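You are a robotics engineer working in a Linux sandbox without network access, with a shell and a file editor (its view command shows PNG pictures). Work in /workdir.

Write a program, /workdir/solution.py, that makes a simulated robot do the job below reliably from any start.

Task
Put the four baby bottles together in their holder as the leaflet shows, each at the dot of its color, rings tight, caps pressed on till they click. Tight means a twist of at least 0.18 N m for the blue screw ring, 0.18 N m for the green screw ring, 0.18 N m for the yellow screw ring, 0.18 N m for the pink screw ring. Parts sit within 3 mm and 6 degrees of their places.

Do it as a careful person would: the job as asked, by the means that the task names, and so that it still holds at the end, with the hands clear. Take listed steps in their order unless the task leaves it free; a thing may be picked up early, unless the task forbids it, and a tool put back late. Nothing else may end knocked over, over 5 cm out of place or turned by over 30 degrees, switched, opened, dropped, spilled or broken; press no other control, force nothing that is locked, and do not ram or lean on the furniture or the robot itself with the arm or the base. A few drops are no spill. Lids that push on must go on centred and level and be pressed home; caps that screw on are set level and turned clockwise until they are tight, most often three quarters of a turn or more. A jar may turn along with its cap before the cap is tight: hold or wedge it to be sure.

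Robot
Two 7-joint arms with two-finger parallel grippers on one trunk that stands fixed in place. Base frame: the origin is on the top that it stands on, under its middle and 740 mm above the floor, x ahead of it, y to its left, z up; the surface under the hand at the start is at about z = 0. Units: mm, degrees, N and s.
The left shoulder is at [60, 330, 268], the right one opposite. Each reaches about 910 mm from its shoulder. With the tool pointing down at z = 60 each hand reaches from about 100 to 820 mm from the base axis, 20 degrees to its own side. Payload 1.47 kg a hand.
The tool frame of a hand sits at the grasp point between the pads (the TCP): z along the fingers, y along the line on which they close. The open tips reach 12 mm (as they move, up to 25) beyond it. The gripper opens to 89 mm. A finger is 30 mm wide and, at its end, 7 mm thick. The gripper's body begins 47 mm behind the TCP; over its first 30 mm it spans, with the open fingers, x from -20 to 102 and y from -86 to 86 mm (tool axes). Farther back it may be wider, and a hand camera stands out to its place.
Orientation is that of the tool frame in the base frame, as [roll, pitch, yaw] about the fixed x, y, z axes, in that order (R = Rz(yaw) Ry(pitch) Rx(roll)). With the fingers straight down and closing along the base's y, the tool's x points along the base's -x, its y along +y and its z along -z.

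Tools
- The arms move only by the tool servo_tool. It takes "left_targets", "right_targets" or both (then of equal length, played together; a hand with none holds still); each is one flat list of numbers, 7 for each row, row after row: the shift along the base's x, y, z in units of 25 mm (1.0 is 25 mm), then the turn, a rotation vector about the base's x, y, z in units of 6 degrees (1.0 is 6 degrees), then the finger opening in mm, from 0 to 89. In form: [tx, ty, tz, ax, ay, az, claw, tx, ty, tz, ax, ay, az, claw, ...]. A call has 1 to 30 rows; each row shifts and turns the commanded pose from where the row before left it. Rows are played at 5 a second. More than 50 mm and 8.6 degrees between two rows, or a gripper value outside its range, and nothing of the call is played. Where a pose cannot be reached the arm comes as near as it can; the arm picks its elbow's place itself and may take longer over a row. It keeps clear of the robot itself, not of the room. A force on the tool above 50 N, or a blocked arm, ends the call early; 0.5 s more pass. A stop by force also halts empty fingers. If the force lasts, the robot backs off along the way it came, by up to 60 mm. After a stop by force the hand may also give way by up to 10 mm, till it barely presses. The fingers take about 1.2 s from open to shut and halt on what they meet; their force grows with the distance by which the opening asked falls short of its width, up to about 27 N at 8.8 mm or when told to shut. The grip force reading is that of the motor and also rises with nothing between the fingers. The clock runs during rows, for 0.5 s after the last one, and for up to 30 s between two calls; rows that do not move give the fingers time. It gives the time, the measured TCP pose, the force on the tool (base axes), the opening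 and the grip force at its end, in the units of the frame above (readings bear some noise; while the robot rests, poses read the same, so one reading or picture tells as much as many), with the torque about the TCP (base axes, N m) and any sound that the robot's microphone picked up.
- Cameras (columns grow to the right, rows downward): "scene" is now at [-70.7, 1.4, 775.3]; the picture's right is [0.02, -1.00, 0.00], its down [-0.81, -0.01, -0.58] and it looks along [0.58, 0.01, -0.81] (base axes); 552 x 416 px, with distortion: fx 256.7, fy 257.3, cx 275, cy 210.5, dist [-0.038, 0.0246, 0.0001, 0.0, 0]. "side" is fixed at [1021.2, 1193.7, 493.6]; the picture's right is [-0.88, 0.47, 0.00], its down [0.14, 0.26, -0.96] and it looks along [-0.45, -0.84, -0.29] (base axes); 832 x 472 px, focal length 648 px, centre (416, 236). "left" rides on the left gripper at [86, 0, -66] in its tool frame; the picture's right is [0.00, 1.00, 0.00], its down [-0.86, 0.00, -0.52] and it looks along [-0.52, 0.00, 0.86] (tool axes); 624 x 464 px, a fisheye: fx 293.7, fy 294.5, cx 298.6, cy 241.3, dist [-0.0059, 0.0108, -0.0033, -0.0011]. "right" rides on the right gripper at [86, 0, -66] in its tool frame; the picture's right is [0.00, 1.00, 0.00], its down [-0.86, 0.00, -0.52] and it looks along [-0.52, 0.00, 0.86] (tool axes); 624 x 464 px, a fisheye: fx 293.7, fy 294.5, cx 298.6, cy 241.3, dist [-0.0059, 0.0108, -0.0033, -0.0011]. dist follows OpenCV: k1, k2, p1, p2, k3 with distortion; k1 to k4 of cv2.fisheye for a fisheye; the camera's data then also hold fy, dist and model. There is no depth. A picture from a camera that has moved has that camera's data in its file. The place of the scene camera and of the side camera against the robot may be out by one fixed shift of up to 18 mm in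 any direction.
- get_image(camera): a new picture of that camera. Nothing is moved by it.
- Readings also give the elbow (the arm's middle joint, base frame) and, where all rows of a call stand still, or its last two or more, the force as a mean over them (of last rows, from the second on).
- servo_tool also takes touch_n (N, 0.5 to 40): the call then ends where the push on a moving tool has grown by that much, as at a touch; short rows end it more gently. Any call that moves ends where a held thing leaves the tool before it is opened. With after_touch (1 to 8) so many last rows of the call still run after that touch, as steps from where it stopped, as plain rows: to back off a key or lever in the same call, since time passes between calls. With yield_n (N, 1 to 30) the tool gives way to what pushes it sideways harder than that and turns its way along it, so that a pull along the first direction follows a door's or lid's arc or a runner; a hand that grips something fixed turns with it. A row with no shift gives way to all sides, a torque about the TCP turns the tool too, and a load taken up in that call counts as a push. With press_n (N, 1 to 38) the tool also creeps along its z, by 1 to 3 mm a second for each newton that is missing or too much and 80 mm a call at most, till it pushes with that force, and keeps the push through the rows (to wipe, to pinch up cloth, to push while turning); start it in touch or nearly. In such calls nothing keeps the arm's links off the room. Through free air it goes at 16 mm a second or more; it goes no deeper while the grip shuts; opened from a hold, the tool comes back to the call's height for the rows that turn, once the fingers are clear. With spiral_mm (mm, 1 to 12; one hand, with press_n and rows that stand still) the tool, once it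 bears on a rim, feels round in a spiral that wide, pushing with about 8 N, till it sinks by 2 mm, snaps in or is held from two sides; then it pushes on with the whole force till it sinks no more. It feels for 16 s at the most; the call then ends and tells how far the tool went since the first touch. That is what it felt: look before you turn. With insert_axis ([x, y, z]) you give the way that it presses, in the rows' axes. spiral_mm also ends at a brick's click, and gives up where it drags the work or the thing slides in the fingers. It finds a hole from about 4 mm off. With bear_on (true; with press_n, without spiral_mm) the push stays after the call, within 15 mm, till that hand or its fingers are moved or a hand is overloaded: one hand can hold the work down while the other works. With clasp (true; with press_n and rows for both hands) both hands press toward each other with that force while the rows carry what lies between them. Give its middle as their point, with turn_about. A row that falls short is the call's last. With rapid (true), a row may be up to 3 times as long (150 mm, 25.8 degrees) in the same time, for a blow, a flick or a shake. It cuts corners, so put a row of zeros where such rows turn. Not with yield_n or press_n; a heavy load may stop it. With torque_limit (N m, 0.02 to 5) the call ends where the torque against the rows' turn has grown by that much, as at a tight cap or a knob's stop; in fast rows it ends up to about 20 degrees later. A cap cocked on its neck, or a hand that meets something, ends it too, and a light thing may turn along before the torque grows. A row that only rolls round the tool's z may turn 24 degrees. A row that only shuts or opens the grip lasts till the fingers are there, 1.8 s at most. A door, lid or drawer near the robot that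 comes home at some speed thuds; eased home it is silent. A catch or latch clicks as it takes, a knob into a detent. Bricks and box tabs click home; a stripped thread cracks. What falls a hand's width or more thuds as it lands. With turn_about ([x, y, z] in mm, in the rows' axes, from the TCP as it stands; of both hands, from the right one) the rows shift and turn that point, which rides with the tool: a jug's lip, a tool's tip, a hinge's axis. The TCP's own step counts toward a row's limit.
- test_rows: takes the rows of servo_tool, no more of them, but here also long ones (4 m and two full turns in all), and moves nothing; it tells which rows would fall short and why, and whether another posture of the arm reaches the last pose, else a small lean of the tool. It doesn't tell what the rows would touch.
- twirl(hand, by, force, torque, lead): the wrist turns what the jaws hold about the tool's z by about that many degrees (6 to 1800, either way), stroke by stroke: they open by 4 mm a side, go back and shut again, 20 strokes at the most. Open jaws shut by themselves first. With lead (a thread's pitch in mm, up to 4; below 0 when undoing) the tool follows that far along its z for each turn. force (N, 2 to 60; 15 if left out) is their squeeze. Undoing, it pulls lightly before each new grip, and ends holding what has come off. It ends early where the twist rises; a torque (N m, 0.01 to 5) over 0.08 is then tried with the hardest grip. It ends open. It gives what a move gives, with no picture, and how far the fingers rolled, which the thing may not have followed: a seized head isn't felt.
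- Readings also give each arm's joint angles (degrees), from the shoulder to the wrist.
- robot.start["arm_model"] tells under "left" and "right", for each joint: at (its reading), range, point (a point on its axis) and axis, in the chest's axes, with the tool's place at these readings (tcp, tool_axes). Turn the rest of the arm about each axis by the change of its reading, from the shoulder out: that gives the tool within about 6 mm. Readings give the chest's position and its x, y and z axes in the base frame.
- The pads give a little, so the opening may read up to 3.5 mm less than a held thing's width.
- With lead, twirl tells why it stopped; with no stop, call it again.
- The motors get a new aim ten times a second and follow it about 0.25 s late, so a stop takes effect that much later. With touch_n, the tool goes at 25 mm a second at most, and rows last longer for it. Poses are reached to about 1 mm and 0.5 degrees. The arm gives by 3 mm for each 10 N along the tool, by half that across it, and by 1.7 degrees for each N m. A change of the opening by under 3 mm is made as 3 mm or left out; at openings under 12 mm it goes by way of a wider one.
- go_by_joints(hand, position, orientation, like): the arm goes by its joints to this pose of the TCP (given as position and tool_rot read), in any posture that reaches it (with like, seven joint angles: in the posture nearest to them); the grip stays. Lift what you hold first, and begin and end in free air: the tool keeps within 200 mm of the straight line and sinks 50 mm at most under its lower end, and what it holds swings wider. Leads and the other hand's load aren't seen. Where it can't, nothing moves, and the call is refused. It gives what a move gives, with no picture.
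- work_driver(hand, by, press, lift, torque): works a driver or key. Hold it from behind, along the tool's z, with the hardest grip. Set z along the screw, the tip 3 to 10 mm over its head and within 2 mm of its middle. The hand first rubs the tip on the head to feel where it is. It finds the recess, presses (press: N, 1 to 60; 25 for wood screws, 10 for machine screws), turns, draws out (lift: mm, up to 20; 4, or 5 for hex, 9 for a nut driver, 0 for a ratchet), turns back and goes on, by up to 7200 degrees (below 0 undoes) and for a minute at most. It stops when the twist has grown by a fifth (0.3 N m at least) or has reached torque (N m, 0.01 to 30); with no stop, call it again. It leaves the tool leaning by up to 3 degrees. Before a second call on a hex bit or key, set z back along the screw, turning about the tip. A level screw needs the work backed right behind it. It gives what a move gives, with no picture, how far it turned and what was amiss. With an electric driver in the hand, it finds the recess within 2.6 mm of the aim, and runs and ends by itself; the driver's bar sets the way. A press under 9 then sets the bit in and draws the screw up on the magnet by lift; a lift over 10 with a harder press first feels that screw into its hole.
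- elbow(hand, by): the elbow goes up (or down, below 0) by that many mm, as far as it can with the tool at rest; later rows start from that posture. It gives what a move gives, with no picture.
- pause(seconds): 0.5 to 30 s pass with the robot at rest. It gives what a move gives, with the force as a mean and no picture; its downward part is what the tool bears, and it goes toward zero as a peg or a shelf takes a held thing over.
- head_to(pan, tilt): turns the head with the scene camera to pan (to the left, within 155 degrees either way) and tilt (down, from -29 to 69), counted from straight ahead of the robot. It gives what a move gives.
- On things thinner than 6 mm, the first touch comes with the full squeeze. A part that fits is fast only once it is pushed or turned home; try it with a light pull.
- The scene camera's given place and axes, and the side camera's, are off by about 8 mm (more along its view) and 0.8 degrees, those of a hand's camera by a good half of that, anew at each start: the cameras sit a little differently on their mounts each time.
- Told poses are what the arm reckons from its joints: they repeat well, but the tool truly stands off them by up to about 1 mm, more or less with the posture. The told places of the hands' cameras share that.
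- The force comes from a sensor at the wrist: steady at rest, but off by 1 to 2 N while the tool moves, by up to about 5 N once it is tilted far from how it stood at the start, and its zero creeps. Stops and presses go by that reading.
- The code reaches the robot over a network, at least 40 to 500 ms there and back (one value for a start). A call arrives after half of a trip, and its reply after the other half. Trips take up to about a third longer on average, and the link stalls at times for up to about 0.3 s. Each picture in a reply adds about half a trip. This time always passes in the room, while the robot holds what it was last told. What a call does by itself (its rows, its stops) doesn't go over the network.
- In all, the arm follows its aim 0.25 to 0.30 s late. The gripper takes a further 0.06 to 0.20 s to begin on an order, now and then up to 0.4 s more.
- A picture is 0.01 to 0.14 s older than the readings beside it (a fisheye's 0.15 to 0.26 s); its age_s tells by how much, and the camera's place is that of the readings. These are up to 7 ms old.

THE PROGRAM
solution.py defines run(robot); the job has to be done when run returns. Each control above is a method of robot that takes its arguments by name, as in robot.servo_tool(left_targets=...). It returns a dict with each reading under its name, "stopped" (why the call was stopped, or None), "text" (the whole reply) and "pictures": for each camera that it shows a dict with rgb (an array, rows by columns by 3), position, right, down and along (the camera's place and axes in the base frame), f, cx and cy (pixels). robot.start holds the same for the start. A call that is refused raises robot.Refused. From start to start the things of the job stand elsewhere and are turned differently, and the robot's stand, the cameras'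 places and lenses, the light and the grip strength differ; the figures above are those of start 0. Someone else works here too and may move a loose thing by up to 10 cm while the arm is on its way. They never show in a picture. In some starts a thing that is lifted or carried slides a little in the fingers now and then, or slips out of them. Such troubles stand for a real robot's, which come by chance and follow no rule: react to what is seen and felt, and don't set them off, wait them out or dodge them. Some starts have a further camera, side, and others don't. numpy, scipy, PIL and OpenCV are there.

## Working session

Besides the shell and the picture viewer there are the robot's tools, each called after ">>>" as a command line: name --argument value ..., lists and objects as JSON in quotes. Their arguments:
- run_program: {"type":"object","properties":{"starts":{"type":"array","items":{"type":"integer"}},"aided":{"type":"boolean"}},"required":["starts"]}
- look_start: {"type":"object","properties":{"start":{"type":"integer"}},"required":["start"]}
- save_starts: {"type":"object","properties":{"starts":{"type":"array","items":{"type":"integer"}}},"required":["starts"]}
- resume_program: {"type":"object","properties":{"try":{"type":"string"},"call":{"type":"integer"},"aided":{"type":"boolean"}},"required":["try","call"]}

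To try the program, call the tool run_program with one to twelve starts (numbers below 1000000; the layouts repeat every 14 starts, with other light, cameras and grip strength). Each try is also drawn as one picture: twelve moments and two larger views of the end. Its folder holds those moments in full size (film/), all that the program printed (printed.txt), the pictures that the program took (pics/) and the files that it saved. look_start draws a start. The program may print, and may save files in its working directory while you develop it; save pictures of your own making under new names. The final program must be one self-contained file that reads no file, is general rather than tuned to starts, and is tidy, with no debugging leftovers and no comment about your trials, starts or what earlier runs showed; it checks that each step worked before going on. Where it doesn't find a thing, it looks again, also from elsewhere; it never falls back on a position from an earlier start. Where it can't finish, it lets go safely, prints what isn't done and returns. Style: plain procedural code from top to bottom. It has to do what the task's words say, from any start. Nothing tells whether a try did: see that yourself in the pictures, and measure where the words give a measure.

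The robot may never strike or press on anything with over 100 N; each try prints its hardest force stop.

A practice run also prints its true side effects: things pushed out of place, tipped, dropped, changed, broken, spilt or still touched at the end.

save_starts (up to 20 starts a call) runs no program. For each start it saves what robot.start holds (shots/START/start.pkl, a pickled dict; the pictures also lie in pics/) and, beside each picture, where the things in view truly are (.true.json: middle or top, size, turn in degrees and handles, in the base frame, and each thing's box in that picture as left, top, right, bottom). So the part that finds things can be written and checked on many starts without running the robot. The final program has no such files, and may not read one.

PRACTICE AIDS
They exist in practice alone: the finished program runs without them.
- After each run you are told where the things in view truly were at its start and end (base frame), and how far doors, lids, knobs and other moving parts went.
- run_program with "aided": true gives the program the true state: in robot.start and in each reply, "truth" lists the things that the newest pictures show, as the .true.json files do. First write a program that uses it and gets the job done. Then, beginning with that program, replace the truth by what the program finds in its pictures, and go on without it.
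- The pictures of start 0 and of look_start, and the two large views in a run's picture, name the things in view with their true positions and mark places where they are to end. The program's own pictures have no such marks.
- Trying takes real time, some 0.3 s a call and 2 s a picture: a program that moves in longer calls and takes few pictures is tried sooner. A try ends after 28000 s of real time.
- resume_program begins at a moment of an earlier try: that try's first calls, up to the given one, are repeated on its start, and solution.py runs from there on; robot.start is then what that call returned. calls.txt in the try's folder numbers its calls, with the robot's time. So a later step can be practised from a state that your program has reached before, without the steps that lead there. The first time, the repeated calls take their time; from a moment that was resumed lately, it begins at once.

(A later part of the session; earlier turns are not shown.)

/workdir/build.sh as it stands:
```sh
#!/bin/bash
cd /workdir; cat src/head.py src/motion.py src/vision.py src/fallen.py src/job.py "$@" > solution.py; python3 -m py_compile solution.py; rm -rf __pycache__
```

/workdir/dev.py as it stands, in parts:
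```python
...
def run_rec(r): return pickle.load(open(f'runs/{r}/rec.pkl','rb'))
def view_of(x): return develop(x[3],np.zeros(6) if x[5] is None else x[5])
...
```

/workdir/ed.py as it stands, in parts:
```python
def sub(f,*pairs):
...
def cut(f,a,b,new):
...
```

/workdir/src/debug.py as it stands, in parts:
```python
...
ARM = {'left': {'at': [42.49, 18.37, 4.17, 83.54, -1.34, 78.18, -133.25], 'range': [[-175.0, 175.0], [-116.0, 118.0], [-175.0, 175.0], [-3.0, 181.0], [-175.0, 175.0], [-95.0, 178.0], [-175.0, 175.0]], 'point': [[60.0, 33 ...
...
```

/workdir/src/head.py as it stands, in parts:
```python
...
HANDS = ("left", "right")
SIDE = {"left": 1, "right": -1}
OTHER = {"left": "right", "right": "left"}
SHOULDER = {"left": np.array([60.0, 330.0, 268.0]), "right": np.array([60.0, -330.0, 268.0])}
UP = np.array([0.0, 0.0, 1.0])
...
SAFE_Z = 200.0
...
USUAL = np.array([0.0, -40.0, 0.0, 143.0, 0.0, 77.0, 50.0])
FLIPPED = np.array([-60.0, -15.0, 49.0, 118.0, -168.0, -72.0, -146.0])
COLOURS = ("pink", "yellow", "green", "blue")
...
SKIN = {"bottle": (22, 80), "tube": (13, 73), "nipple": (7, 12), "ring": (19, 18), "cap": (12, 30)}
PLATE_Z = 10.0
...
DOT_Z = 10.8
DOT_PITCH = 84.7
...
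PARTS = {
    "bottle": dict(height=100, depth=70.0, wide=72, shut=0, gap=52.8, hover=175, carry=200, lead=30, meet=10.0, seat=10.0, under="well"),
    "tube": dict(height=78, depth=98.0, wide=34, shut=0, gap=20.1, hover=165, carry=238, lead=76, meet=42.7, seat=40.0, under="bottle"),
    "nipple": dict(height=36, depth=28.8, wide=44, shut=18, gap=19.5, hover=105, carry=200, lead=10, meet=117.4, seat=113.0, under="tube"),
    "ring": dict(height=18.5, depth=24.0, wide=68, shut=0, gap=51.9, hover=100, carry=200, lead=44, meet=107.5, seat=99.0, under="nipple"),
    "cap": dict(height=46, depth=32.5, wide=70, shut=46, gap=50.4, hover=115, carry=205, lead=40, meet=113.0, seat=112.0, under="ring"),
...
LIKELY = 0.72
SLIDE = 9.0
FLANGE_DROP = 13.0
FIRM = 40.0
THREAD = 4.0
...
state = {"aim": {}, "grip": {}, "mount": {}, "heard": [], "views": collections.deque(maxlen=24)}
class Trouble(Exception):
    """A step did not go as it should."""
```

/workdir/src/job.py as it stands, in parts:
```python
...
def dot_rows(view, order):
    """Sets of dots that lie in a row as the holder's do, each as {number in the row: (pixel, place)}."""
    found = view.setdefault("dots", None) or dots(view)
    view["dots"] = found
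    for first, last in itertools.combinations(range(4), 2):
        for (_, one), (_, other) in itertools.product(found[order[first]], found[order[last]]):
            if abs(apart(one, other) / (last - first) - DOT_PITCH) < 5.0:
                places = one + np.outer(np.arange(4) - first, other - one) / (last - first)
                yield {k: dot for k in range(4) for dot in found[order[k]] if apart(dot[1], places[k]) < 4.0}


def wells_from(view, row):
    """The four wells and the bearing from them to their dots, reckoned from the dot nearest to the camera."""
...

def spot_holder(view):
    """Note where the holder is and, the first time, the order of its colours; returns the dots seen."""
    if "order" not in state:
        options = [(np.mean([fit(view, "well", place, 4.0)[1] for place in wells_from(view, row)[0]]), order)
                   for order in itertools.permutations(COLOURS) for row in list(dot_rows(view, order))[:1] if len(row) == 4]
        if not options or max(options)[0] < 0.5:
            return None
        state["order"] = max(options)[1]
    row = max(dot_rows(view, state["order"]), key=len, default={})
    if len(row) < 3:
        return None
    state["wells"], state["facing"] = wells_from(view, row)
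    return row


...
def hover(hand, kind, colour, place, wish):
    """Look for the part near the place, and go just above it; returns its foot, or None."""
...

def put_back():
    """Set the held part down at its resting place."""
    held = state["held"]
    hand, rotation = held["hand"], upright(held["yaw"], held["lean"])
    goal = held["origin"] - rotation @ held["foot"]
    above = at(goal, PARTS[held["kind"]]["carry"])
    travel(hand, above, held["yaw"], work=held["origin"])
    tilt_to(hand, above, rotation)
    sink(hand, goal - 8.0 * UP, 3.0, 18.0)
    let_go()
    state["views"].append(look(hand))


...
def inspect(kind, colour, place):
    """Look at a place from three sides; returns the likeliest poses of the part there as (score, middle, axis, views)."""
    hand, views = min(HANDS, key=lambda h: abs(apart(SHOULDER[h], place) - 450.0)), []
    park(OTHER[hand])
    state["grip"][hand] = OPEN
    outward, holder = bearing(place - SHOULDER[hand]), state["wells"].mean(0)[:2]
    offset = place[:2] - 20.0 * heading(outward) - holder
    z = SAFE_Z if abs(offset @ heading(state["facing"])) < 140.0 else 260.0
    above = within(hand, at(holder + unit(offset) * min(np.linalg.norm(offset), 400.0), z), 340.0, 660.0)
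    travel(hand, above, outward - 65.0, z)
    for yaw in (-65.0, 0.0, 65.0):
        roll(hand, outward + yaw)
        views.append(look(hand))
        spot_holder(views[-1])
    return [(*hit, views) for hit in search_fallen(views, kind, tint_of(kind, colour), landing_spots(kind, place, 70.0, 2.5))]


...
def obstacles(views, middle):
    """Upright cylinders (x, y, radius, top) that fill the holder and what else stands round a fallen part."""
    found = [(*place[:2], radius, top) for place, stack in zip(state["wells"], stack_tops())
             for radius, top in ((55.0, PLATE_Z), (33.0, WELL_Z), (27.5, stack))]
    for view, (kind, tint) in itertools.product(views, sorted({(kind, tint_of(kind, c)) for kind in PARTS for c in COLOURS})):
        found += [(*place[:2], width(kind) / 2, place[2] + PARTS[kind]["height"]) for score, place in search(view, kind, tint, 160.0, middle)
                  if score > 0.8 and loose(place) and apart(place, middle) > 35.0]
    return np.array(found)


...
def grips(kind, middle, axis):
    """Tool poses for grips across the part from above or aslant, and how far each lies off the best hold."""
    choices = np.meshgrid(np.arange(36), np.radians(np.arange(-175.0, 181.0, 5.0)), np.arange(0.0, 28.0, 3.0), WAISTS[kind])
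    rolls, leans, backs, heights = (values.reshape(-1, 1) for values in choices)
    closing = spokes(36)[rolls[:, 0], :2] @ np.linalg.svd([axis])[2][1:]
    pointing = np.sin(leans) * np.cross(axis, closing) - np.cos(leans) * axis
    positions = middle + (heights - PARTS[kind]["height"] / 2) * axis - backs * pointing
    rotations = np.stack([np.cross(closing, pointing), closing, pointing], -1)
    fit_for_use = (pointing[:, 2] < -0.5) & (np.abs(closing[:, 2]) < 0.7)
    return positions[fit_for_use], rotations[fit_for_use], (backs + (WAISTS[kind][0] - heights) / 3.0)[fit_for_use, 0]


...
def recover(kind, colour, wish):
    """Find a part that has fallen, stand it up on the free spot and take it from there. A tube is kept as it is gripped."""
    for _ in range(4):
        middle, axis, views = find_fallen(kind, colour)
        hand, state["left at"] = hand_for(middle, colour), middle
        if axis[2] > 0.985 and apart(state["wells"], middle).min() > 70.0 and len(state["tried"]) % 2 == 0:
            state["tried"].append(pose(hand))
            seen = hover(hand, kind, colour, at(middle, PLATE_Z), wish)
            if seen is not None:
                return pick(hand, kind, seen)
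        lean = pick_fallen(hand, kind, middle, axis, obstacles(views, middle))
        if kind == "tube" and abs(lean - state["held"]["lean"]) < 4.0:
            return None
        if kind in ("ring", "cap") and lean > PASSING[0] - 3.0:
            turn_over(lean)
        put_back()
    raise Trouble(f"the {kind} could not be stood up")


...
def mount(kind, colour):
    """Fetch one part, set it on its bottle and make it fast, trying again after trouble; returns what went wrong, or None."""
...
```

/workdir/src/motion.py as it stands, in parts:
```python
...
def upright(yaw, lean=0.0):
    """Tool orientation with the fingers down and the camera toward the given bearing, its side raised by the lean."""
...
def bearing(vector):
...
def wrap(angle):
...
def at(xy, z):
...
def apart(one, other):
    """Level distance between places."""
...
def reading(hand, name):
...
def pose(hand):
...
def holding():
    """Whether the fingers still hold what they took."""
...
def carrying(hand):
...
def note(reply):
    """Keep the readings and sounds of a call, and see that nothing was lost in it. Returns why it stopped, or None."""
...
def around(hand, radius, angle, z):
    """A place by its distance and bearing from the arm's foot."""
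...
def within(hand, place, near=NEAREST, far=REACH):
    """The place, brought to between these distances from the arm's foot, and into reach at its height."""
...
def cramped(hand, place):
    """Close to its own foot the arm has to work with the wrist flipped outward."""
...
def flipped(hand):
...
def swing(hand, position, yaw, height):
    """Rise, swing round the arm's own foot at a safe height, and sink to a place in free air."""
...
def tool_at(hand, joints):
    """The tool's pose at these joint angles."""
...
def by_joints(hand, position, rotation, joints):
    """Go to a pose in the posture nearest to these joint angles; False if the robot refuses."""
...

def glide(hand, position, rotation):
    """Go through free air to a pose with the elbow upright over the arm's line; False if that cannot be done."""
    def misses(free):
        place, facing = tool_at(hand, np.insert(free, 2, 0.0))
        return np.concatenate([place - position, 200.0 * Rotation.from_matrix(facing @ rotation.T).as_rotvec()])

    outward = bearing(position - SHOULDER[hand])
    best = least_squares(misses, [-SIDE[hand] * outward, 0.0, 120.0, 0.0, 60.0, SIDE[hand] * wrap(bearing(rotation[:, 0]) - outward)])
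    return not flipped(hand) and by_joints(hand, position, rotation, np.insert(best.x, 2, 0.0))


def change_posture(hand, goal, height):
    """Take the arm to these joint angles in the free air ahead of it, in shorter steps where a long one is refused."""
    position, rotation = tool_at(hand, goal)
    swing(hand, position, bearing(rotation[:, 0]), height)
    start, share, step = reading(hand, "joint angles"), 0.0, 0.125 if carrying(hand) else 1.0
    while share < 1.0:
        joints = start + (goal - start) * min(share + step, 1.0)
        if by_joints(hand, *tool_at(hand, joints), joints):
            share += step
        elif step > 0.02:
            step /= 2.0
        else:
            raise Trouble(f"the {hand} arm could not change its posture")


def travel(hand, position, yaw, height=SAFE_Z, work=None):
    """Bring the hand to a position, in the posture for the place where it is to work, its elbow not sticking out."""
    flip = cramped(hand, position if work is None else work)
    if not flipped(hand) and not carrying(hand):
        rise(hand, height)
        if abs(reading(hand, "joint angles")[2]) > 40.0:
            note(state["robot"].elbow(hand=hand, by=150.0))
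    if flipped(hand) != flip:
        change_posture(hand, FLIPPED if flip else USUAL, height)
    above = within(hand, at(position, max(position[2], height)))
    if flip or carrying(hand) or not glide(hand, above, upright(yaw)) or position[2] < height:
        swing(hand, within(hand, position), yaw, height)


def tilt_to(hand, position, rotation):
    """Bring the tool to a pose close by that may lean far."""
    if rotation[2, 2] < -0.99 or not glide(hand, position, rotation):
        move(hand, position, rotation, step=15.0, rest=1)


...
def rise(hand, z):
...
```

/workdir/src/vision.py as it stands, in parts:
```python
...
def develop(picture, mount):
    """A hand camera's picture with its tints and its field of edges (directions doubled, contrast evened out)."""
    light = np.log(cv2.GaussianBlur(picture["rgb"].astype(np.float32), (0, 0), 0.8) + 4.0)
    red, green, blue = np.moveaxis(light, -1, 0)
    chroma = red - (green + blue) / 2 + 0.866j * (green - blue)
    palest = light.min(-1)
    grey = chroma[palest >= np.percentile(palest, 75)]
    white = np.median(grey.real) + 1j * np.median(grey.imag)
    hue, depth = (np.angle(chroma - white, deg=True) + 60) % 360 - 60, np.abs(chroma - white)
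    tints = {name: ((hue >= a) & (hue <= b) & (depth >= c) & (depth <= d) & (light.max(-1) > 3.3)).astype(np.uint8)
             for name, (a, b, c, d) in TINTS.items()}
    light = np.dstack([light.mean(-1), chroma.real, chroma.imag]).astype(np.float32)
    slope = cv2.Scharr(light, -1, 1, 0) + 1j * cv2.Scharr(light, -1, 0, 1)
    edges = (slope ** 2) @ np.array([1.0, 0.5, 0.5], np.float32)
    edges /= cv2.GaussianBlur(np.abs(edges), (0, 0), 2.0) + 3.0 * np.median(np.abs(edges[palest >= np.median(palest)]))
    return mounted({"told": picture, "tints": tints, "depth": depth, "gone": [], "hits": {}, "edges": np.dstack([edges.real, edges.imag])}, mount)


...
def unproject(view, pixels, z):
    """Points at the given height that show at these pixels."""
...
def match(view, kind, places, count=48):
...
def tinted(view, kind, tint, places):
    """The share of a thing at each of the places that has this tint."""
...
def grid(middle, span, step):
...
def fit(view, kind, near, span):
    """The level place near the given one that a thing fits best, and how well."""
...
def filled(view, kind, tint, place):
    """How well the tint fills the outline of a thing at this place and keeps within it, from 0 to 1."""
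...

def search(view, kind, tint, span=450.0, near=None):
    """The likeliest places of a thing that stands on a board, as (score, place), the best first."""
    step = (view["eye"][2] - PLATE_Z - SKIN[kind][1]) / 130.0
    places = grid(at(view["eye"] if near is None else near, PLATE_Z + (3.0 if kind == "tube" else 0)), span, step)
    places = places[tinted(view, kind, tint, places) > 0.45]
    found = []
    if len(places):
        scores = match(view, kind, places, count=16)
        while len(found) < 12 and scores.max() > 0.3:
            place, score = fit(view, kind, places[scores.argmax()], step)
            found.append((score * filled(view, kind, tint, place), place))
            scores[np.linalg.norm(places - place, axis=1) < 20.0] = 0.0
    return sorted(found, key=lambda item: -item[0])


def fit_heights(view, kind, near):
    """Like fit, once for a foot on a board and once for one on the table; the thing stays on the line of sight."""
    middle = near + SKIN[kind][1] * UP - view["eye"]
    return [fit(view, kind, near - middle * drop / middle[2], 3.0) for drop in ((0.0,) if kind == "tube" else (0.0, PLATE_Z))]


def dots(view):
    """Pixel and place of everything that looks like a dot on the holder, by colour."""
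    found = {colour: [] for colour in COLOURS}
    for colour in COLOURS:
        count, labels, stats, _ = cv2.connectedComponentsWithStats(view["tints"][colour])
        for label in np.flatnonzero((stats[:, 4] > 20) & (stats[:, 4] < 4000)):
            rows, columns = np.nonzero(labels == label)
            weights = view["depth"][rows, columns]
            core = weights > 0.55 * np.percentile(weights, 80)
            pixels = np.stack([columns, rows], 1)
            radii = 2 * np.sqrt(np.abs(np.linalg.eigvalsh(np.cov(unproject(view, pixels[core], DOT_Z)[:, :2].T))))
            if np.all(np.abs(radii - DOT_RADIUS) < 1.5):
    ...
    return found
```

View /workdir/v/a.png

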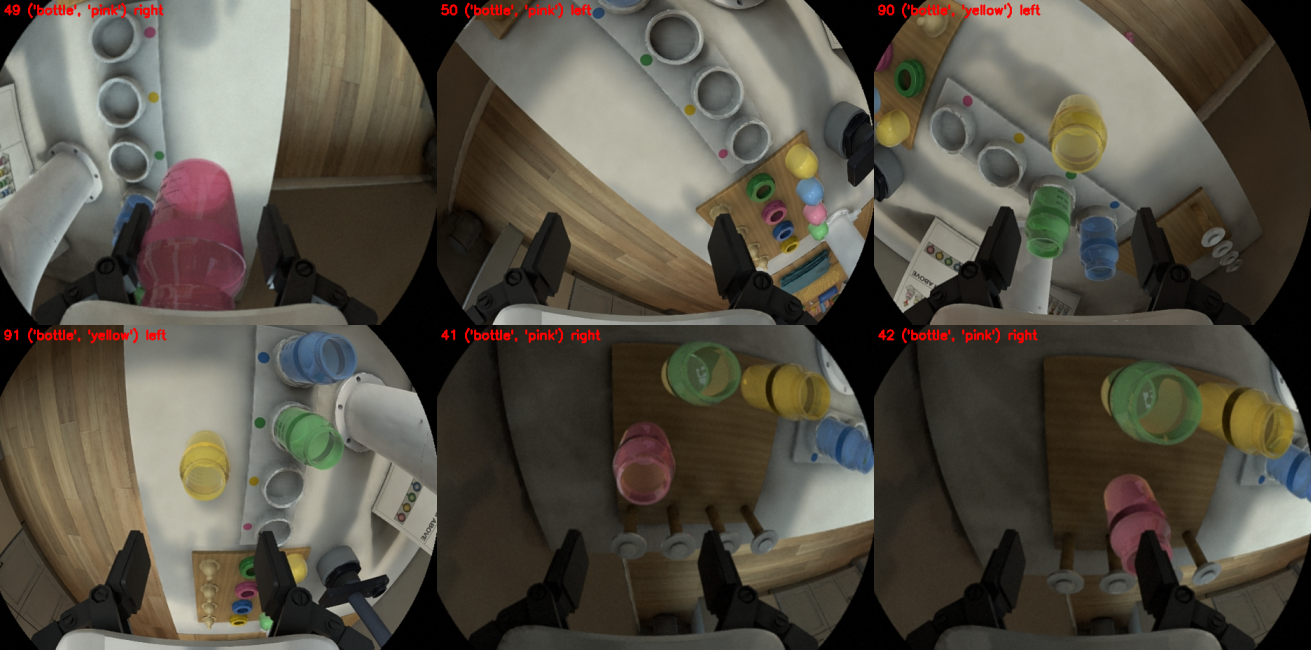

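```bash
cd /workdir; cat ed.py; cat py; cat > /tmp/t_glide.py <<'E'
from dev import *
exec([l for l in open('src/debug.py') if l.startswith('ARM =')][0])
state.update(model=ARM,last={'chest position':np.array([0,0,268.])})
def ik(hand,position,rotation,flip):
    fixed,value=(4,-170.) if flip else (2,0.)
    def misses(free):
        place, facing = tool_at(hand, np.insert(free, fixed, value))
        return np.concatenate([place - position, 200.0 * Rotation.from_matrix(facing @ rotation.T).as_rotvec()])
    outward = bearing(position - SHOULDER[hand]); wrist=SIDE[hand] * wrap(bearing(rotation[:, 0]) - outward)
    g=[-SIDE[hand]*outward,-38,10,154,-63,wrist-180] if flip else [-SIDE[hand] * outward, 0.0, 120.0, 0.0, 60.0, wrist]
    b=least_squares(misses,g); return np.insert(b.x,fixed,value),np.linalg.norm(b.fun)
h='right'
for r1,r2 in ((250,650),(250,450),(450,690),(350,550),(250,690)):
    a,_=ik(h,around(h,r1,-60,200),upright(0),0); b,_=ik(h,around(h,r2,60,200),upright(0),0)
    print(r1,r2,[round(tool_at(h,a+(b-a)*s)[0][2]) for s in np.linspace(0,1,7)])
for h in HANDS:
  for r in (118,130,160,200,240,300):
    for rel in (20,50,90,130):
        for z in (200,):
            q,e=ik(h,around(h,r,20,z),upright(20+SIDE[h]*rel),1); print(h,r,rel,q.round(),round(e,1))
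E
./py /tmp/t_glide.py
```

```text
def sub(f,*pairs):
    s=open(f).read()
    for a,b in pairs:
        assert s.count(a)==1,(f,a,s.count(a))
        s=s.replace(a,b)
    open(f,'w').write(s)
def cut(f,a,b,new):
    s=open(f).read(); i=s.index(a); j=s.index(b,i) if b else len(s); open(f,'w').write(s[:i]+new+s[j:])
#!/bin/bash
cd /workdir; PYTHONPATH=/workdir:$PYTHONPATH python3 "$@"
250 650 [200, 242, 267, 275, 266, 240, 200]
250 450 [200, 211, 218, 220, 218, 211, 200]
450 690 [200, 215, 224, 226, 223, 214, 200]
350 550 [200, 209, 214, 216, 214, 209, 200]
250 690 [200, 256, 290, 300, 286, 251, 200]
left 118 20 [ -47.  -42.   14.  156. -170.  -66. -181.] 0.0
left 118 50 [ -47.  -42.   14.  156. -170.  -66. -151.] 0.0
left 118 90 [ -47.  -42.   14.  156. -170.  -66. -111.] 0.0
left 118 130 [ -47.  -42.   14.  156. -170.  -66.  -71.] 0.0
left 130 20 [ -46.  -39.   14.  154. -170.  -64. -180.] 0.0
left 130 50 [ -46.  -39.   14.  154. -170.  -64. -150.] 0.0
left 130 90 [ -46.  -39.   14.  154. -170.  -64. -110.] 0.0
left 130 130 [ -46.  -39.   14.  154. -170.  -64.  -70.] 0.0
left 160 20 [ -47.  -32.   17.  150. -170.  -61. -177.] 0.0
left 160 50 [ -47.  -32.   17.  150. -170.  -61. -147.] 0.0
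left 160 90 [ -47.  -32.   17.  150. -170.  -61. -107.] 0.0
left 160 130 [ -47.  -32.   17.  150. -170.  -61.  -67.] 0.0
left 200 20 [ -50.  -23.   22.  143. -170.  -59. -175.] 0.0
left 200 50 [ -50.  -23.   22.  143. -170.  -59. -145.] 0.0
left 200 90 [ -50.  -23.   22.  143. -170.  -59. -105.] 0.0
left 200 130 [ -50.  -23.   22.  143. -170.  -59.  -65.] 0.0
left 240 20 [ -59.  -16.   32.  136. -170.  -58. -173.] 0.0
left 240 50 [ -59.  -16.   32.  136. -170.  -58. -143.] 0.0
left 240 90 [ -59.  -16.   32.  136. -170.  -58. -103.] 0.0
left 240 130 [ -59.  -16.   32.  136. -170.  -58.  -63.] 0.0
left 300 20 [-102.   -9.   76.  124. -170.  -59. -172.] 0.0
left 300 50 [-102.   -9.   76.  124. -170.  -59. -142.] 0.0
left 300 90 [-102.   -9.   76.  124. -170.  -59. -102.] 0.0
left 300 130 [-102.   -9.   76.  124. -170.  -59.  -62.] 0.0
right 118 20 [  -7.  -42.   14.  156. -170.  -66. -181.] 0.0
right 118 50 [  -7.  -42.   14.  156. -170.  -66. -151.] 0.0
right 118 90 [  -7.  -42.   14.  156. -170.  -66. -111.] 0.0
right 118 130 [  -7.  -42.   14.  156. -170.  -66.  -71.] 0.0
right 130 20 [  -6.  -39.   14.  154. -170.  -64. -180.] 0.0
right 130 50 [  -6.  -39.   14.  154. -170.  -64. -150.] 0.0
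right 130 90 [  -6.  -39.   14.  154. -170.  -64. -110.] 0.0
right 130 130 [  -6.  -39.   14.  154. -170.  -64.  -70.] 0.0
right 160 20 [  -7.  -32.   17.  150. -170.  -62. -177.] 0.0
right 160 50 [  -7.  -32.   17.  150. -170.  -62. -147.] 0.0
right 160 90 [  -7.  -32.   17.  150. -170.  -62. -107.] 0.0
right 160 130 [  -7.  -32.   17.  150. -170.  -62.  -67.] 0.0
right 200 20 [ -10.  -23.   22.  143. -170.  -59. -175.] 0.0
right 200 50 [ -10.  -23.   22.  143. -170.  -59. -145.] 0.0
right 200 90 [ -10.  -23.   22.  143. -170.  -59. -105.] 0.0
right 200 130 [ -10.  -23.   22.  143. -170.  -59.  -65.] 0.0
right 240 20 [ -19.  -16.   32.  136. -170.  -58. -173.] 0.0
right 240 50 [ -19.  -16.   32.  136. -170.  -58. -143.] 0.0
right 240 90 [ -19.  -16.   32.  136. -170.  -58. -103.] 0.0
right 240 130 [ -19.  -16.   32.  136. -170.  -58.  -63.] 0.0
right 300 20 [ -62.   -9.   76.  124. -170.  -59. -172.] 0.0
right 300 50 [ -62.   -9.   76.  124. -170.  -59. -142.] 0.0
right 300 90 [ -62.   -9.   76.  124. -170.  -59. -102.] 0.0
right 300 130 [ -62.   -9.   76.  124. -170.  -59.  -62.] 0.0
```

```bash
cd /workdir; cp -r src /tmp/src_038; cat > /tmp/e39.py <<'E'
from ed import *
cut('src/motion.py','def glide(','def tilt_to(','''def glide(hand, position, rotation):
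    """Go through free air to a pose with the elbow upright over the arm's line; False if that cannot be done."""
    def misses(joints):
        place, facing = tool_at(hand, joints)
        return np.r_[place - position, 200.0 * Rotation.from_matrix(facing @ rotation.T).as_rotvec(), 0.02 * joints[2]]

    outward, start = bearing(position - SHOULDER[hand]), reading(hand, "joint angles")
    wrist = SIDE[hand] * wrap(bearing(rotation[:, 0]) - outward)
    guess = [-38.0, 10.0, 154.0, -170.0, -63.0, wrist - 200.0] if flipped(hand) else [0.0, 0.0, 120.0, 0.0, 60.0, wrist]
    limits = np.transpose(state["model"][hand]["range"]) + [[4.0], [-4.0]]
    goal = least_squares(misses, np.clip([-SIDE[hand] * outward, *guess], *limits), bounds=limits).x
    stages = np.linspace(start, goal, int(abs(goal[0] - start[0]) / 80.0) + 2)[1:-1]
    return all(by_joints(hand, *tool_at(hand, joints), joints) for joints in stages) and by_joints(hand, position, rotation, goal)


def change_posture(hand, start, goal, height):
    """Take the arm from one posture to the other in the free air ahead of it, in shorter steps where a long one is refused."""
    position, rotation = tool_at(hand, start)
    if not by_joints(hand, position, rotation, start):
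        swing(hand, position, bearing(rotation[:, 0]), height)
    start, share, step = reading(hand, "joint angles"), 0.0, 0.125 if carrying(hand) else 1.0
    while share < 1.0:
        joints = start + (goal - start) * min(share + step, 1.0)
        if by_joints(hand, *tool_at(hand, joints), joints):
            share += step
        elif step > 0.02:
            step /= 2.0
        else:
            raise Trouble(f"the {hand} arm could not change its posture")


def travel(hand, position, yaw, height=SAFE_Z, work=None):
    """Bring the hand to a position, in the posture for the place where it is to work, its elbow not sticking out."""
    flip = cramped(hand, position if work is None else work)
    if reading(hand, "position")[2] < height - 5.0 or abs(reading(hand, "finger_gap") - state["grip"][hand]) > 3.0 and not carrying(hand):
        rise(hand, height)
    if not flipped(hand) and abs(reading(hand, "joint angles")[2]) > 40.0:
        note(state["robot"].elbow(hand=hand, by=150.0))
    if flipped(hand) != flip:
        change_posture(hand, *((USUAL, FLIPPED) if flip else (FLIPPED, USUAL)), height)
    if not glide(hand, within(hand, at(position, max(position[2], height))), upright(yaw)) or position[2] < height:
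        swing(hand, within(hand, position), yaw, height)


''')
sub('src/job.py',
("- DOT_PITCH) < 5.0:","- DOT_PITCH) < (5.0 if view[\"trusted\"] else 13.0):"),
('''def spot_holder(view):''','''def wells_match(view, row):
    """How well wells show beside this row of four dots, the camera's height being judged by the row's length."""
    scale = 3.0 * DOT_PITCH / apart(row[0][1], row[3][1])
    view = dict(view, eye=at(view["eye"], DOT_Z + scale * (view["eye"][2] - DOT_Z)))
    row = {k: (pixel, unproject(view, pixel, DOT_Z)) for k, (pixel, _) in row.items()}
    return np.mean([fit(view, "well", place, 4.0)[1] for place in wells_from(view, row)[0]])


def spot_holder(view):'''),
('''[(np.mean([fit(view, "well", place, 4.0)[1] for place in wells_from(view, row)[0]]), order)
                   for order in itertools.permutations(COLOURS) for row in''','''[(wells_match(view, row), order)
                   for order in itertools.permutations(COLOURS) for row in'''),
('''min(HANDS, key=lambda h: abs(apart(SHOULDER[h], place) - 450.0)), []''','''min(HANDS, key=lambda h: (cramped(OTHER[h], place), abs(apart(SHOULDER[h], place) - 450.0))), []'''),
('''search(view, kind, tint, 160.0, middle)''','''search(view, kind, tint, 160.0, at(middle, PLATE_Z))'''),
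('''    fit_for_use = (pointing[:, 2] < -0.5) & (np.abs(closing[:, 2]) < 0.7)
''','''    depths = ((PARTS[kind]["height"] - heights) * np.cos(leans) - backs)[:, 0]
    fit_for_use = (pointing[:, 2] < -0.5) & (np.abs(closing[:, 2]) < 0.7) & (depths < DEEPEST)
'''),
('''stand it up on the free spot and take it from there. A tube is kept as it is gripped."""''','''if need be stand it up on the free spot, and take it."""'''),
('''        if axis[2] > 0.985 and apart(state["wells"], middle).min() > 70.0 and len(state["tried"]) % 2 == 0:
            state["tried"].append(pose(hand))
            seen = hover(hand, kind, colour, at(middle, PLATE_Z), wish)
''','''        standing = axis[2] > 0.985 and apart(state["wells"], middle).min() > 70.0
        if standing and len(state["tried"]) % 2 == 0:
            state["tried"].append(pose(hand))
            seen = hover(hand, kind, colour, middle - PARTS[kind]["height"] / 2 * UP, wish)
'''),
('''        if kind == "tube" and abs(lean''','''        if (standing or kind == "tube") and abs(lean'''),
('''                put_back()
            if holding() or not placed:''','''                placed = False
                put_back()
            if holding() or not placed:'''),
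)
sub('src/head.py',("SLIDE = 9.0\n","SLIDE = 9.0\nDEEPEST = 32.0\n"))
sub('src/vision.py',
('''    places = grid(at(view["eye"] if near is None else near, PLATE_Z + (3.0 if kind == "tube" else 0)), span, step)
''','''    near = at(view["eye"], PLATE_Z) if near is None else near
    places = grid(at(near, PLATE_Z + 3.0 if kind == "tube" else PLATE_Z * (near[2] > PLATE_Z / 2)), span, step)
'''),
("of a thing that stands on a board, as","of a thing that stands on a board, or on the table if near lies that low, as"),
('''    return [fit(view, kind, near - middle * drop / middle[2], 3.0) for drop in ((0.0,) if kind == "tube" else (0.0, PLATE_Z))]''',
 '''    return [fit(view, kind, near + middle * (z - near[2]) / middle[2], 3.0) for z in (near[2:] if kind == "tube" else (PLATE_Z, 0.0))]'''),
('''"gone": [], "hits": {}, "edges"''','''"gone": [], "hits": {}, "trusted": mount.any(),
                    "edges"'''),
)
E
./py /tmp/e39.py; sed -n 1,26p src/vision.py | tail -8
cat > /tmp/t_cal.py <<'E'
from dev import *
R=run_rec('038_start189')
for i,x in enumerate(R[:12]):
    state.pop('order',None)
    v=view_of(x); 
    ops=[(round(wells_match(v,row),2),o) for o in itertools.permutations(COLOURS) for row in list(dot_rows(v,o))[:1] if len(row)==4]
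    r=spot_holder(v); print(i,x[2],x[4][0].round(),ops, None if r is None else (len(r),state['wells'].mean(0).round(),round(state['facing'],1)))
E
./py /tmp/t_cal.py
```

```text
    tints = {name: ((hue >= a) & (hue <= b) & (depth >= c) & (depth <= d) & (light.max(-1) > 3.3)).astype(np.uint8)
             for name, (a, b, c, d) in TINTS.items()}
    light = np.dstack([light.mean(-1), chroma.real, chroma.imag]).astype(np.float32)
    slope = cv2.Scharr(light, -1, 1, 0) + 1j * cv2.Scharr(light, -1, 0, 1)
    edges = (slope ** 2) @ np.array([1.0, 0.5, 0.5], np.float32)
    edges /= cv2.GaussianBlur(np.abs(edges), (0, 0), 2.0) + 3.0 * np.median(np.abs(edges[palest >= np.median(palest)]))
    return mounted({"told": picture, "tints": tints, "depth": depth, "gone": [], "hits": {}, "trusted": mount.any(),
                    "edges": np.dstack([edges.real, edges.imag])}, mount)
0 left [456. 274. 320.] [(np.float64(1.38), ('pink', 'yellow', 'green', 'blue')), (np.float64(0.1), ('blue', 'green', 'yellow', 'pink'))] (4, array([404.,  -7.,  11.]), np.float64(5.8))
1 right [448. -41. 240.] [(np.float64(1.71), ('pink', 'yellow', 'green', 'blue')), (np.float64(0.15), ('blue', 'green', 'yellow', 'pink'))] (4, array([400.,   2.,  11.]), np.float64(5.6))
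2 right [448. -43. 240.] [(np.float64(1.6), ('pink', 'yellow', 'green', 'blue')), (np.float64(0.2), ('blue', 'green', 'yellow', 'pink'))] (4, array([406.,  -2.,  11.]), np.float64(5.6))
3 right [448. -43. 280.] [(np.float64(1.63), ('pink', 'yellow', 'green', 'blue')), (np.float64(0.19), ('blue', 'green', 'yellow', 'pink'))] (4, array([402.,   2.,  11.]), np.float64(5.6))
4 right [449. -43. 150.] [] None
5 left [456. 275. 320.] [(np.float64(1.39), ('pink', 'yellow', 'green', 'blue')), (np.float64(0.12), ('blue', 'green', 'yellow', 'pink'))] (4, array([404.,  -8.,  11.]), np.float64(5.9))
6 right [448. -44. 240.] [(np.float64(1.71), ('pink', 'yellow', 'green', 'blue')), (np.float64(0.14), ('blue', 'green', 'yellow', 'pink'))] (4, array([399.,   3.,  11.]), np.float64(5.6))
7 right [449. -43. 240.] [(np.float64(1.6), ('pink', 'yellow', 'green', 'blue')), (np.float64(0.2), ('blue', 'green', 'yellow', 'pink'))] (4, array([406.,  -2.,  11.]), np.float64(5.7))
8 right [449. -43. 280.] [(np.float64(1.64), ('pink', 'yellow', 'green', 'blue')), (np.float64(0.19), ('blue', 'green', 'yellow', 'pink'))] (4, array([402.,   2.,  11.]), np.float64(5.6))
9 right [449. -43. 150.] [] None
10 left [456. 274. 320.] [(np.float64(1.38), ('pink', 'yellow', 'green', 'blue')), (np.float64(0.12), ('blue', 'green', 'yellow', 'pink'))] (4, array([403.,  -7.,  11.]), np.float64(5.9))
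11 right [448. -44. 240.] [(np.float64(1.73), ('pink', 'yellow', 'green', 'blue')), (np.float64(0.14), ('blue', 'green', 'yellow', 'pink'))] (4, array([400.,   3.,  11.]), np.float64(5.6))
```

```bash
cd /workdir; cat > /tmp/e40.py <<'E'
from ed import *
cut('src/vision.py','def search(view','def dots(','''def levels(kind):
    """The heights at which a loose part's foot may be: on a board or on the table, a tube's in its stand."""
    return (PLATE_Z + 3.0,) if kind == "tube" else (PLATE_Z, 0.0)


def search(view, kind, tint, span=450.0, near=None):
    """The likeliest places of a part that stands upright, as (score, place), the best first."""
    step, found = (view["eye"][2] - PLATE_Z - SKIN[kind][1]) / 130.0, []
    for z in levels(kind):
        places = grid(at(view["eye"] if near is None else near, z), span, step)
        places = places[tinted(view, kind, tint, places) > 0.45]
        scores = match(view, kind, places, count=16) if len(places) else np.zeros(1)
        for _ in range(12):
            if scores.max() > 0.3:
                place, score = fit(view, kind, places[scores.argmax()], step)
                found.append((score * filled(view, kind, tint, place), place))
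                scores[apart(places, place) < 20.0] = 0.0
    return sorted(found, key=lambda item: -item[0])


def fit_heights(view, kind, near):
    """Like fit, once for each height at which the foot may be; the thing stays on the line of sight."""
    middle = near + SKIN[kind][1] * UP - view["eye"]
    return [fit(view, kind, near + middle * (z - near[2]) / middle[2], 3.0) for z in levels(kind)]


''')
sub('src/job.py',('160.0, at(middle, PLATE_Z))','160.0, middle)'),('middle - PARTS[kind]["height"] / 2 * UP, wish','middle, wish'))
E
./py /tmp/e40.py; cat > /tmp/t_s.py <<'E'
from dev import *
import time
R=run_rec('038_start201')
for i,k,t in ((90,'bottle','yellow'),(91,'bottle','yellow'),(41,'bottle','pink'),(57,'ring','pink'),(57,'nipple','cream'),(57,'cap','blue')):
    v=view_of(R[i]); t0=time.time(); r=search(v,k,t); print(i,k,[(round(s,2),p.round()) for s,p in r[:4]],round(time.time()-t0,2))
E
./py /tmp/t_s.py; ./build.sh src/debug.py; grep -n "change_posture\|'hand_over'" src/debug.py | cut -c1-80
```

```text
90 bottle [(np.float64(0.73), array([ 300., -251.,    0.])), (np.float64(0.32), array([ 305., -249.,   10.])), (np.float64(0.22), array([190., -71.,   0.])), (np.float64(0.19), array([203., -80.,  10.]))] 0.94
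91 bottle [(np.float64(0.75), array([ 301., -253.,    0.])), (np.float64(0.44), array([ 300., -259.,   10.])), (np.float64(0.26), array([ 180., -109.,   10.])), (np.float64(0.17), array([170., -94.,   0.]))] 0.46
41 bottle [(np.float64(1.38), array([ 216., -640.,   10.])), (np.float64(0.78), array([ 223., -640.,    0.]))] 0.58
57 ring [(np.float64(1.58), array([212.,  61.,  10.])), (np.float64(1.51), array([207.,  65.,   0.])), (np.float64(0.47), array([112., 158.,  10.])), (np.float64(0.46), array([104., 166.,   0.]))] 0.11
57 nipple [(np.float64(1.04), array([296., -24.,  10.])), (np.float64(1.01), array([296.,  60.,  10.])), (np.float64(0.96), array([294.,  65.,   0.])), (np.float64(0.95), array([294., -22.,   0.]))] 0.33
57 cap [(np.float64(1.44), array([127.,  60.,  10.])), (np.float64(1.44), array([120.,  64.,   0.])), (np.float64(0.57), array([216., 140.,   0.])), (np.float64(0.54), array([221., 133.,  10.]))] 0.13
63:for n in ('mount', 'calibrate', 'hover', 'pick', 'set_on', 'stroke', 'press_h
80:_wrap('fit', False, ('set_on', 'fasten', 'hover', 'hand_over'))
```

>>> run_program --starts '[215,229,203,189,186,190]'

```text
start 215: the program ran to its end; ended at 2373 s after 1200 calls; force stops 1, the hardest at 50 N; side effects: none; picture: runs/039_start215/film.png
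truly, at the start (base frame, mm): bottle holder middle [198.0, -252.0, 16.0], turned 90.0 degrees; blue baby bottle middle [223.0, -549.0, 60.0], turned 86.0 degrees; vent tube middle [307.0, -663.0, 52.0], turned 86.0 degrees; rubber nipple middle [296.0, -24.0, 28.0], turned 90.0 degrees; green baby bottle middle [136.0, -591.0, 60.0], turned 86.0 degrees; vent tube middle [311.0, -607.0, 52.0], turned 86.0 degrees; rubber nipple middle [296.0, 60.0, 28.0], turned 90.0 degrees; yellow baby bottle middle [142.0, -499.0, 60.0], turned 86.0 degrees; vent tube middle [315.0, -551.0, 52.0], turned 86.0 degrees; rubber nipple middle [296.0, 144.0, 28.0], turned 90.0 degrees; pink baby bottle middle [217.0, -640.0, 60.0], turned 86.0 degrees; vent tube middle [319.0, -495.0, 52.0], turned 86.0 degrees; rubber nipple middle [296.0, 228.0, 28.0], turned 90.0 degrees; blue screw ring middle [212.0, 144.0, 19.0], turned 90.0 degrees; blue bottle cap middle [126.0, 60.0, 33.0], turned 90.0 degrees; green screw ring middle [212.0, -24.0, 19.0], turned 90.0 degrees
truly, at the end (base frame, mm): bottle holder middle [198.0, -253.0, 16.0], turned 90.0 degrees; blue baby bottle middle [192.0, -381.0, 60.0], turned 33.0 degrees; vent tube middle [192.0, -210.0, 79.0], turned 85.0 degrees; rubber nipple middle [192.0, -381.0, 131.0], turned 37.0 degrees; green baby bottle middle [192.0, -295.0, 60.0], turned 77.0 degrees; vent tube middle [192.0, -295.0, 79.0], turned 76.0 degrees; rubber nipple middle [191.0, -125.0, 131.0], turned 92.0 degrees; yellow baby bottle middle [192.0, -210.0, 60.0], turned 171.0 degrees; vent tube middle [192.0, -125.0, 79.0], turned 77.0 degrees; rubber nipple middle [192.0, -295.0, 131.0], turned 44.0 degrees; pink baby bottle middle [192.0, -125.0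, 60.0], turned 79.0 degrees; vent tube middle [192.0, -381.0, 79.0], turned 33.0 degrees; rubber nipple middle [304.0, 224.0, 28.0], turned 92.0 degrees; blue screw ring middle [192.0, -381.0, 109.0], turned 30.0 degrees; blue bottle cap middle [192.0, -381.0, 135.0], turned 45.0 degrees; green screw ring middle [219.0, -34.0, 19.0], turned 89.0 degrees
yellow bottle: the left hand did not get to [ 161. -210.  200.]: out of reach
green bottle: the left hand did not get to [ 164. -293.  200.]: out of reach
not done: the yellow bottle, from its nipple on
not done: the green bottle, from its ring on

start 229: the program ran to its end; ended at 1985 s after 1107 calls; force stops 0; side effects: none; picture: runs/039_start229/film.png
truly, at the start (base frame, mm): bottle holder middle [198.0, -252.0, 16.0], turned 90.0 degrees; blue baby bottle middle [223.0, -549.0, 60.0], turned 86.0 degrees; vent tube middle [308.0, -663.0, 52.0], turned 86.0 degrees; rubber nipple middle [296.0, -24.0, 28.0], turned 90.0 degrees; green baby bottle middle [136.0, -591.0, 60.0], turned 86.0 degrees; vent tube middle [311.0, -607.0, 52.0], turned 86.0 degrees; rubber nipple middle [296.0, 60.0, 28.0], turned 90.0 degrees; yellow baby bottle middle [142.0, -499.0, 60.0], turned 86.0 degrees; vent tube middle [315.0, -551.0, 52.0], turned 86.0 degrees; rubber nipple middle [296.0, 144.0, 28.0], turned 90.0 degrees; pink baby bottle middle [217.0, -640.0, 60.0], turned 86.0 degrees; vent tube middle [319.0, -495.0, 52.0], turned 86.0 degrees; rubber nipple middle [296.0, 228.0, 28.0], turned 90.0 degrees; blue screw ring middle [212.0, 144.0, 19.0], turned 90.0 degrees; blue bottle cap middle [126.0, 60.0, 33.0], turned 90.0 degrees; green screw ring middle [212.0, -24.0, 19.0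], turned 90.0 degrees
truly, at the end (base frame, mm): bottle holder middle [200.0, -252.0, 16.0], turned 90.0 degrees; blue baby bottle middle [194.0, -380.0, 60.0], turned 37.0 degrees; vent tube middle [194.0, -210.0, 79.0], turned 85.0 degrees; rubber nipple middle [193.0, -380.0, 131.0], turned 48.0 degrees; green baby bottle middle [193.0, -294.0, 60.0], turned 78.0 degrees; vent tube middle [194.0, -294.0, 79.0], turned 77.0 degrees; rubber nipple middle [193.0, -124.0, 131.0], turned 86.0 degrees; yellow baby bottle middle [193.0, -210.0, 60.0], turned 172.0 degrees; vent tube middle [193.0, -124.0, 79.0], turned 74.0 degrees; rubber nipple middle [306.0, 138.0, 28.0], turned 89.0 degrees; pink baby bottle middle [193.0, -124.0, 60.0], turned 74.0 degrees; vent tube middle [193.0, -380.0, 79.0], turned 38.0 degrees; rubber nipple middle [296.0, 228.0, 28.0], turned 90.0 degrees; blue screw ring middle [194.0, -380.0, 109.0], turned 35.0 degrees; blue bottle cap middle [194.0, -380.0, 135.0], turned 45.0 degrees; green screw ring middle [212.0, -24.0, 19.0], turned 90.0 degrees
green bottle: the left hand did not get to [ 163. -292.  200.]: out of reach
yellow bottle: the left hand did not get to [ 162. -209.  200.]: out of reach
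not done: the yellow bottle, from its nipple on
not done: the green bottle, from its nipple on

start 203: the program ran to its end; ended at 1321 s after 721 calls; force stops 0; side effects: none; picture: runs/039_start203/film.png
truly, at the start (base frame, mm): bottle holder middle [411.0, -1.0, 16.0], turned 96.0 degrees; blue baby bottle middle [456.0, -306.0, 60.0], turned 90.0 degrees; vent tube middle [549.0, -413.0, 52.0], turned 90.0 degrees; rubber nipple middle [546.0, 226.0, 28.0], turned 90.0 degrees; green baby bottle middle [373.0, -355.0, 60.0], turned 90.0 degrees; vent tube middle [549.0, -357.0, 52.0], turned 90.0 degrees; rubber nipple middle [546.0, 310.0, 28.0], turned 90.0 degrees; yellow baby bottle middle [372.0, -263.0, 60.0], turned 90.0 degrees; vent tube middle [548.0, -301.0, 52.0], turned 90.0 degrees; rubber nipple middle [546.0, 394.0, 28.0], turned 90.0 degrees; pink baby bottle middle [457.0, -398.0, 60.0], turned 90.0 degrees; vent tube middle [548.0, -245.0, 52.0], turned 90.0 degrees; rubber nipple middle [546.0, 478.0, 28.0], turned 90.0 degrees; blue screw ring middle [462.0, 394.0, 19.0], turned 90.0 degrees; blue bottle cap middle [376.0, 310.0, 33.0], turned 90.0 degrees; green screw ring middle [462.0, 226.0, 19.0], turned 90.0 degrees
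truly, at the end (base frame, mm): bottle holder middle [411.0, -2.0, 16.0], turned 96.0 degrees; blue baby bottle middle [417.0, -130.0, 60.0], turned 92.0 degrees; vent tube middle [400.0, 40.0, 79.0], turned 90.0 degrees; rubber nipple middle [417.0, -130.0, 131.0], turned 92.0 degrees; green baby bottle middle [409.0, -45.0, 60.0], turned 93.0 degrees; vent tube middle [409.0, -45.0, 79.0], turned 92.0 degrees; rubber nipple middle [391.0, 123.0, 131.0], turned 90.0 degrees; yellow baby bottle middle [400.0, 40.0, 60.0], turned 91.0 degrees; vent tube middle [417.0, -130.0, 79.0], turned 52.0 degrees; rubber nipple middle [409.0, -45.0, 131.0], turned 93.0 degrees; pink baby bottle middle [392.0, 124.0, 60.0], turned 91.0 degrees; vent tube middle [392.0, 124.0, 79.0], turned 92.0 degrees; rubber nipple middle [400.0, 40.0, 131.0], turned 87.0 degrees; blue screw ring middle [417.0, -130.0, 109.0], turned 84.0 degrees; blue bottle cap middle [417.0, -130.0, 135.0], turned 95.0 degrees; green screw ring middle [409.0, -45.0, 109.0], turned 87.0 degrees

start 189: the program ran to its end; ended at 1273 s after 681 calls; force stops 1, the hardest at 51 N; side effects: none; picture: runs/039_start189/film.png
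truly, at the start (base frame, mm): bottle holder middle [411.0, -1.0, 16.0], turned 96.0 degrees; blue baby bottle middle [456.0, -306.0, 60.0], turned 90.0 degrees; vent tube middle [549.0, -413.0, 52.0], turned 90.0 degrees; rubber nipple middle [546.0, 226.0, 28.0], turned 90.0 degrees; green baby bottle middle [373.0, -355.0, 60.0], turned 90.0 degrees; vent tube middle [549.0, -357.0, 52.0], turned 90.0 degrees; rubber nipple middle [546.0, 310.0, 28.0], turned 90.0 degrees; yellow baby bottle middle [372.0, -263.0, 60.0], turned 90.0 degrees; vent tube middle [548.0, -301.0, 52.0], turned 90.0 degrees; rubber nipple middle [546.0, 394.0, 28.0], turned 90.0 degrees; pink baby bottle middle [457.0, -398.0, 60.0], turned 90.0 degrees; vent tube middle [548.0, -245.0, 52.0], turned 90.0 degrees; rubber nipple middle [546.0, 478.0, 28.0], turned 90.0 degrees; blue screw ring middle [462.0, 394.0, 19.0], turned 90.0 degrees; blue bottle cap middle [376.0, 310.0, 33.0], turned 90.0 degrees; green screw ring middle [462.0, 226.0, 19.0], turned 90.0 degrees
truly, at the end (base frame, mm): bottle holder middle [412.0, -1.0, 16.0], turned 96.0 degrees; blue baby bottle middle [418.0, -129.0, 60.0], turned 88.0 degrees; vent tube middle [401.0, 40.0, 79.0], turned 93.0 degrees; rubber nipple middle [393.0, 125.0, 131.0], turned 88.0 degrees; green baby bottle middle [410.0, -44.0, 60.0], turned 89.0 degrees; vent tube middle [410.0, -44.0, 79.0], turned 89.0 degrees; rubber nipple middle [417.0, -129.0, 131.0], turned 93.0 degrees; yellow baby bottle middle [401.0, 40.0, 60.0], turned 94.0 degrees; vent tube middle [418.0, -129.0, 79.0], turned 89.0 degrees; rubber nipple middle [409.0, -43.0, 131.0], turned 89.0 degrees; pink baby bottle middle [393.0, 125.0, 60.0], turned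 90.0 degrees; vent tube middle [393.0, 125.0, 79.0], turned 91.0 degrees; rubber nipple middle [401.0, 40.0, 131.0], turned 107.0 degrees; blue screw ring middle [418.0, -129.0, 109.0], turned 82.0 degrees; blue bottle cap middle [418.0, -129.0, 135.0], turned 95.0 degrees; green screw ring middle [410.0, -44.0, 109.0], turned 82.0 degrees

start 186: the program ran to its end; ended at 1122 s after 666 calls; force stops 0; side effects: none; picture: runs/039_start186/film.png
truly, at the start (base frame, mm): bottle holder middle [434.0, -130.0, 16.0], turned 89.0 degrees; blue baby bottle middle [460.0, -400.0, 60.0], turned 91.0 degrees; vent tube middle [553.0, -507.0, 52.0], turned 91.0 degrees; rubber nipple middle [546.0, 126.0, 28.0], turned 90.0 degrees; green baby bottle middle [377.0, -449.0, 60.0], turned 91.0 degrees; vent tube middle [553.0, -451.0, 52.0], turned 91.0 degrees; rubber nipple middle [546.0, 210.0, 28.0], turned 90.0 degrees; yellow baby bottle middle [376.0, -357.0, 60.0], turned 91.0 degrees; vent tube middle [552.0, -395.0, 52.0], turned 91.0 degrees; rubber nipple middle [546.0, 294.0, 28.0], turned 90.0 degrees; pink baby bottle middle [461.0, -492.0, 60.0], turned 91.0 degrees; vent tube middle [551.0, -339.0, 52.0], turned 91.0 degrees; rubber nipple middle [546.0, 378.0, 28.0], turned 90.0 degrees; blue screw ring middle [462.0, 294.0, 19.0], turned 90.0 degrees; blue bottle cap middle [376.0, 210.0, 33.0], turned 90.0 degrees; green screw ring middle [462.0, 126.0, 19.0], turned 90.0 degrees
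truly, at the end (base frame, mm): bottle holder middle [435.0, -131.0, 16.0], turned 89.0 degrees; blue baby bottle middle [427.0, -258.0, 60.0], turned 86.0 degrees; vent tube middle [428.0, -88.0, 79.0], turned 91.0 degrees; rubber nipple middle [427.0, -258.0, 131.0], turned 80.0 degrees; green baby bottle middle [427.0, -174.0, 60.0], turned 86.0 degrees; vent tube middle [427.0, -174.0, 79.0], turned 85.0 degrees; rubber nipple middle [429.0, -3.0, 131.0], turned 85.0 degrees; yellow baby bottle middle [428.0, -89.0, 60.0], turned 92.0 degrees; vent tube middle [427.0, -258.0, 79.0], turned 84.0 degrees; rubber nipple middle [427.0, -174.0, 131.0], turned 85.0 degrees; pink baby bottle middle [430.0, -3.0, 60.0], turned 84.0 degrees; vent tube middle [430.0, -3.0, 79.0], turned 83.0 degrees; rubber nipple middle [428.0, -89.0, 131.0], turned 90.0 degrees; blue screw ring middle [427.0, -258.0, 109.0], turned 77.0 degrees; blue bottle cap middle [427.0, -258.0, 135.0], turned 89.0 degrees; green screw ring middle [427.0, -174.0, 109.0], turned 65.0 degrees

start 190: the program ran to its end; ended at 1322 s after 665 calls; force stops 0; side effects: none; picture: runs/039_start190/film.png
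truly, at the start (base frame, mm): bottle holder middle [438.0, -16.0, 16.0], turned 78.0 degrees; blue baby bottle middle [450.0, -299.0, 60.0], turned 93.0 degrees; vent tube middle [549.0, -401.0, 52.0], turned 93.0 degrees; rubber nipple middle [546.0, 226.0, 28.0], turned 90.0 degrees; green baby bottle middle [369.0, -352.0, 60.0], turned 93.0 degrees; vent tube middle [545.0, -346.0, 52.0], turned 93.0 degrees; rubber nipple middle [546.0, 310.0, 28.0], turned 90.0 degrees; yellow baby bottle middle [364.0, -260.0, 60.0], turned 93.0 degrees; vent tube middle [542.0, -290.0, 52.0], turned 93.0 degrees; rubber nipple middle [546.0, 394.0, 28.0], turned 90.0 degrees; pink baby bottle middle [456.0, -391.0, 60.0], turned 93.0 degrees; vent tube middle [538.0, -234.0, 52.0], turned 93.0 degrees; rubber nipple middle [546.0, 478.0, 28.0], turned 90.0 degrees; blue screw ring middle [462.0, 394.0, 19.0], turned 90.0 degrees; blue bottle cap middle [376.0, 310.0, 33.0], turned 90.0 degrees; green screw ring middle [462.0, 226.0, 19.0], turned 90.0 degrees
truly, at the end (base frame, mm): bottle holder middle [439.0, -16.0, 16.0], turned 78.0 degrees; blue baby bottle middle [406.0, -140.0, 60.0], turned 72.0 degrees; vent tube middle [443.0, 27.0, 79.0], turned 79.0 degrees; rubber nipple middle [406.0, -140.0, 131.0], turned 69.0 degrees; green baby bottle middle [424.0, -57.0, 60.0], turned 76.0 degrees; vent tube middle [406.0, -140.0, 79.0], turned 73.0 degrees; rubber nipple middle [461.0, 109.0, 131.0], turned 72.0 degrees; yellow baby bottle middle [443.0, 27.0, 60.0], turned 77.0 degrees; vent tube middle [461.0, 109.0, 79.0], turned 77.0 degrees; rubber nipple middle [423.0, -57.0, 131.0], turned 76.0 degrees; pink baby bottle middle [461.0, 109.0, 60.0],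 turned 78.0 degrees; vent tube middle [424.0, -57.0, 79.0], turned 77.0 degrees; rubber nipple middle [443.0, 27.0, 131.0], turned 71.0 degrees; blue screw ring middle [406.0, -140.0, 109.0], turned 62.0 degrees; blue bottle cap middle [406.0, -140.0, 135.0], turned 78.0 degrees; green screw ring middle [424.0, -57.0, 109.0], turned 32.0 degrees
```

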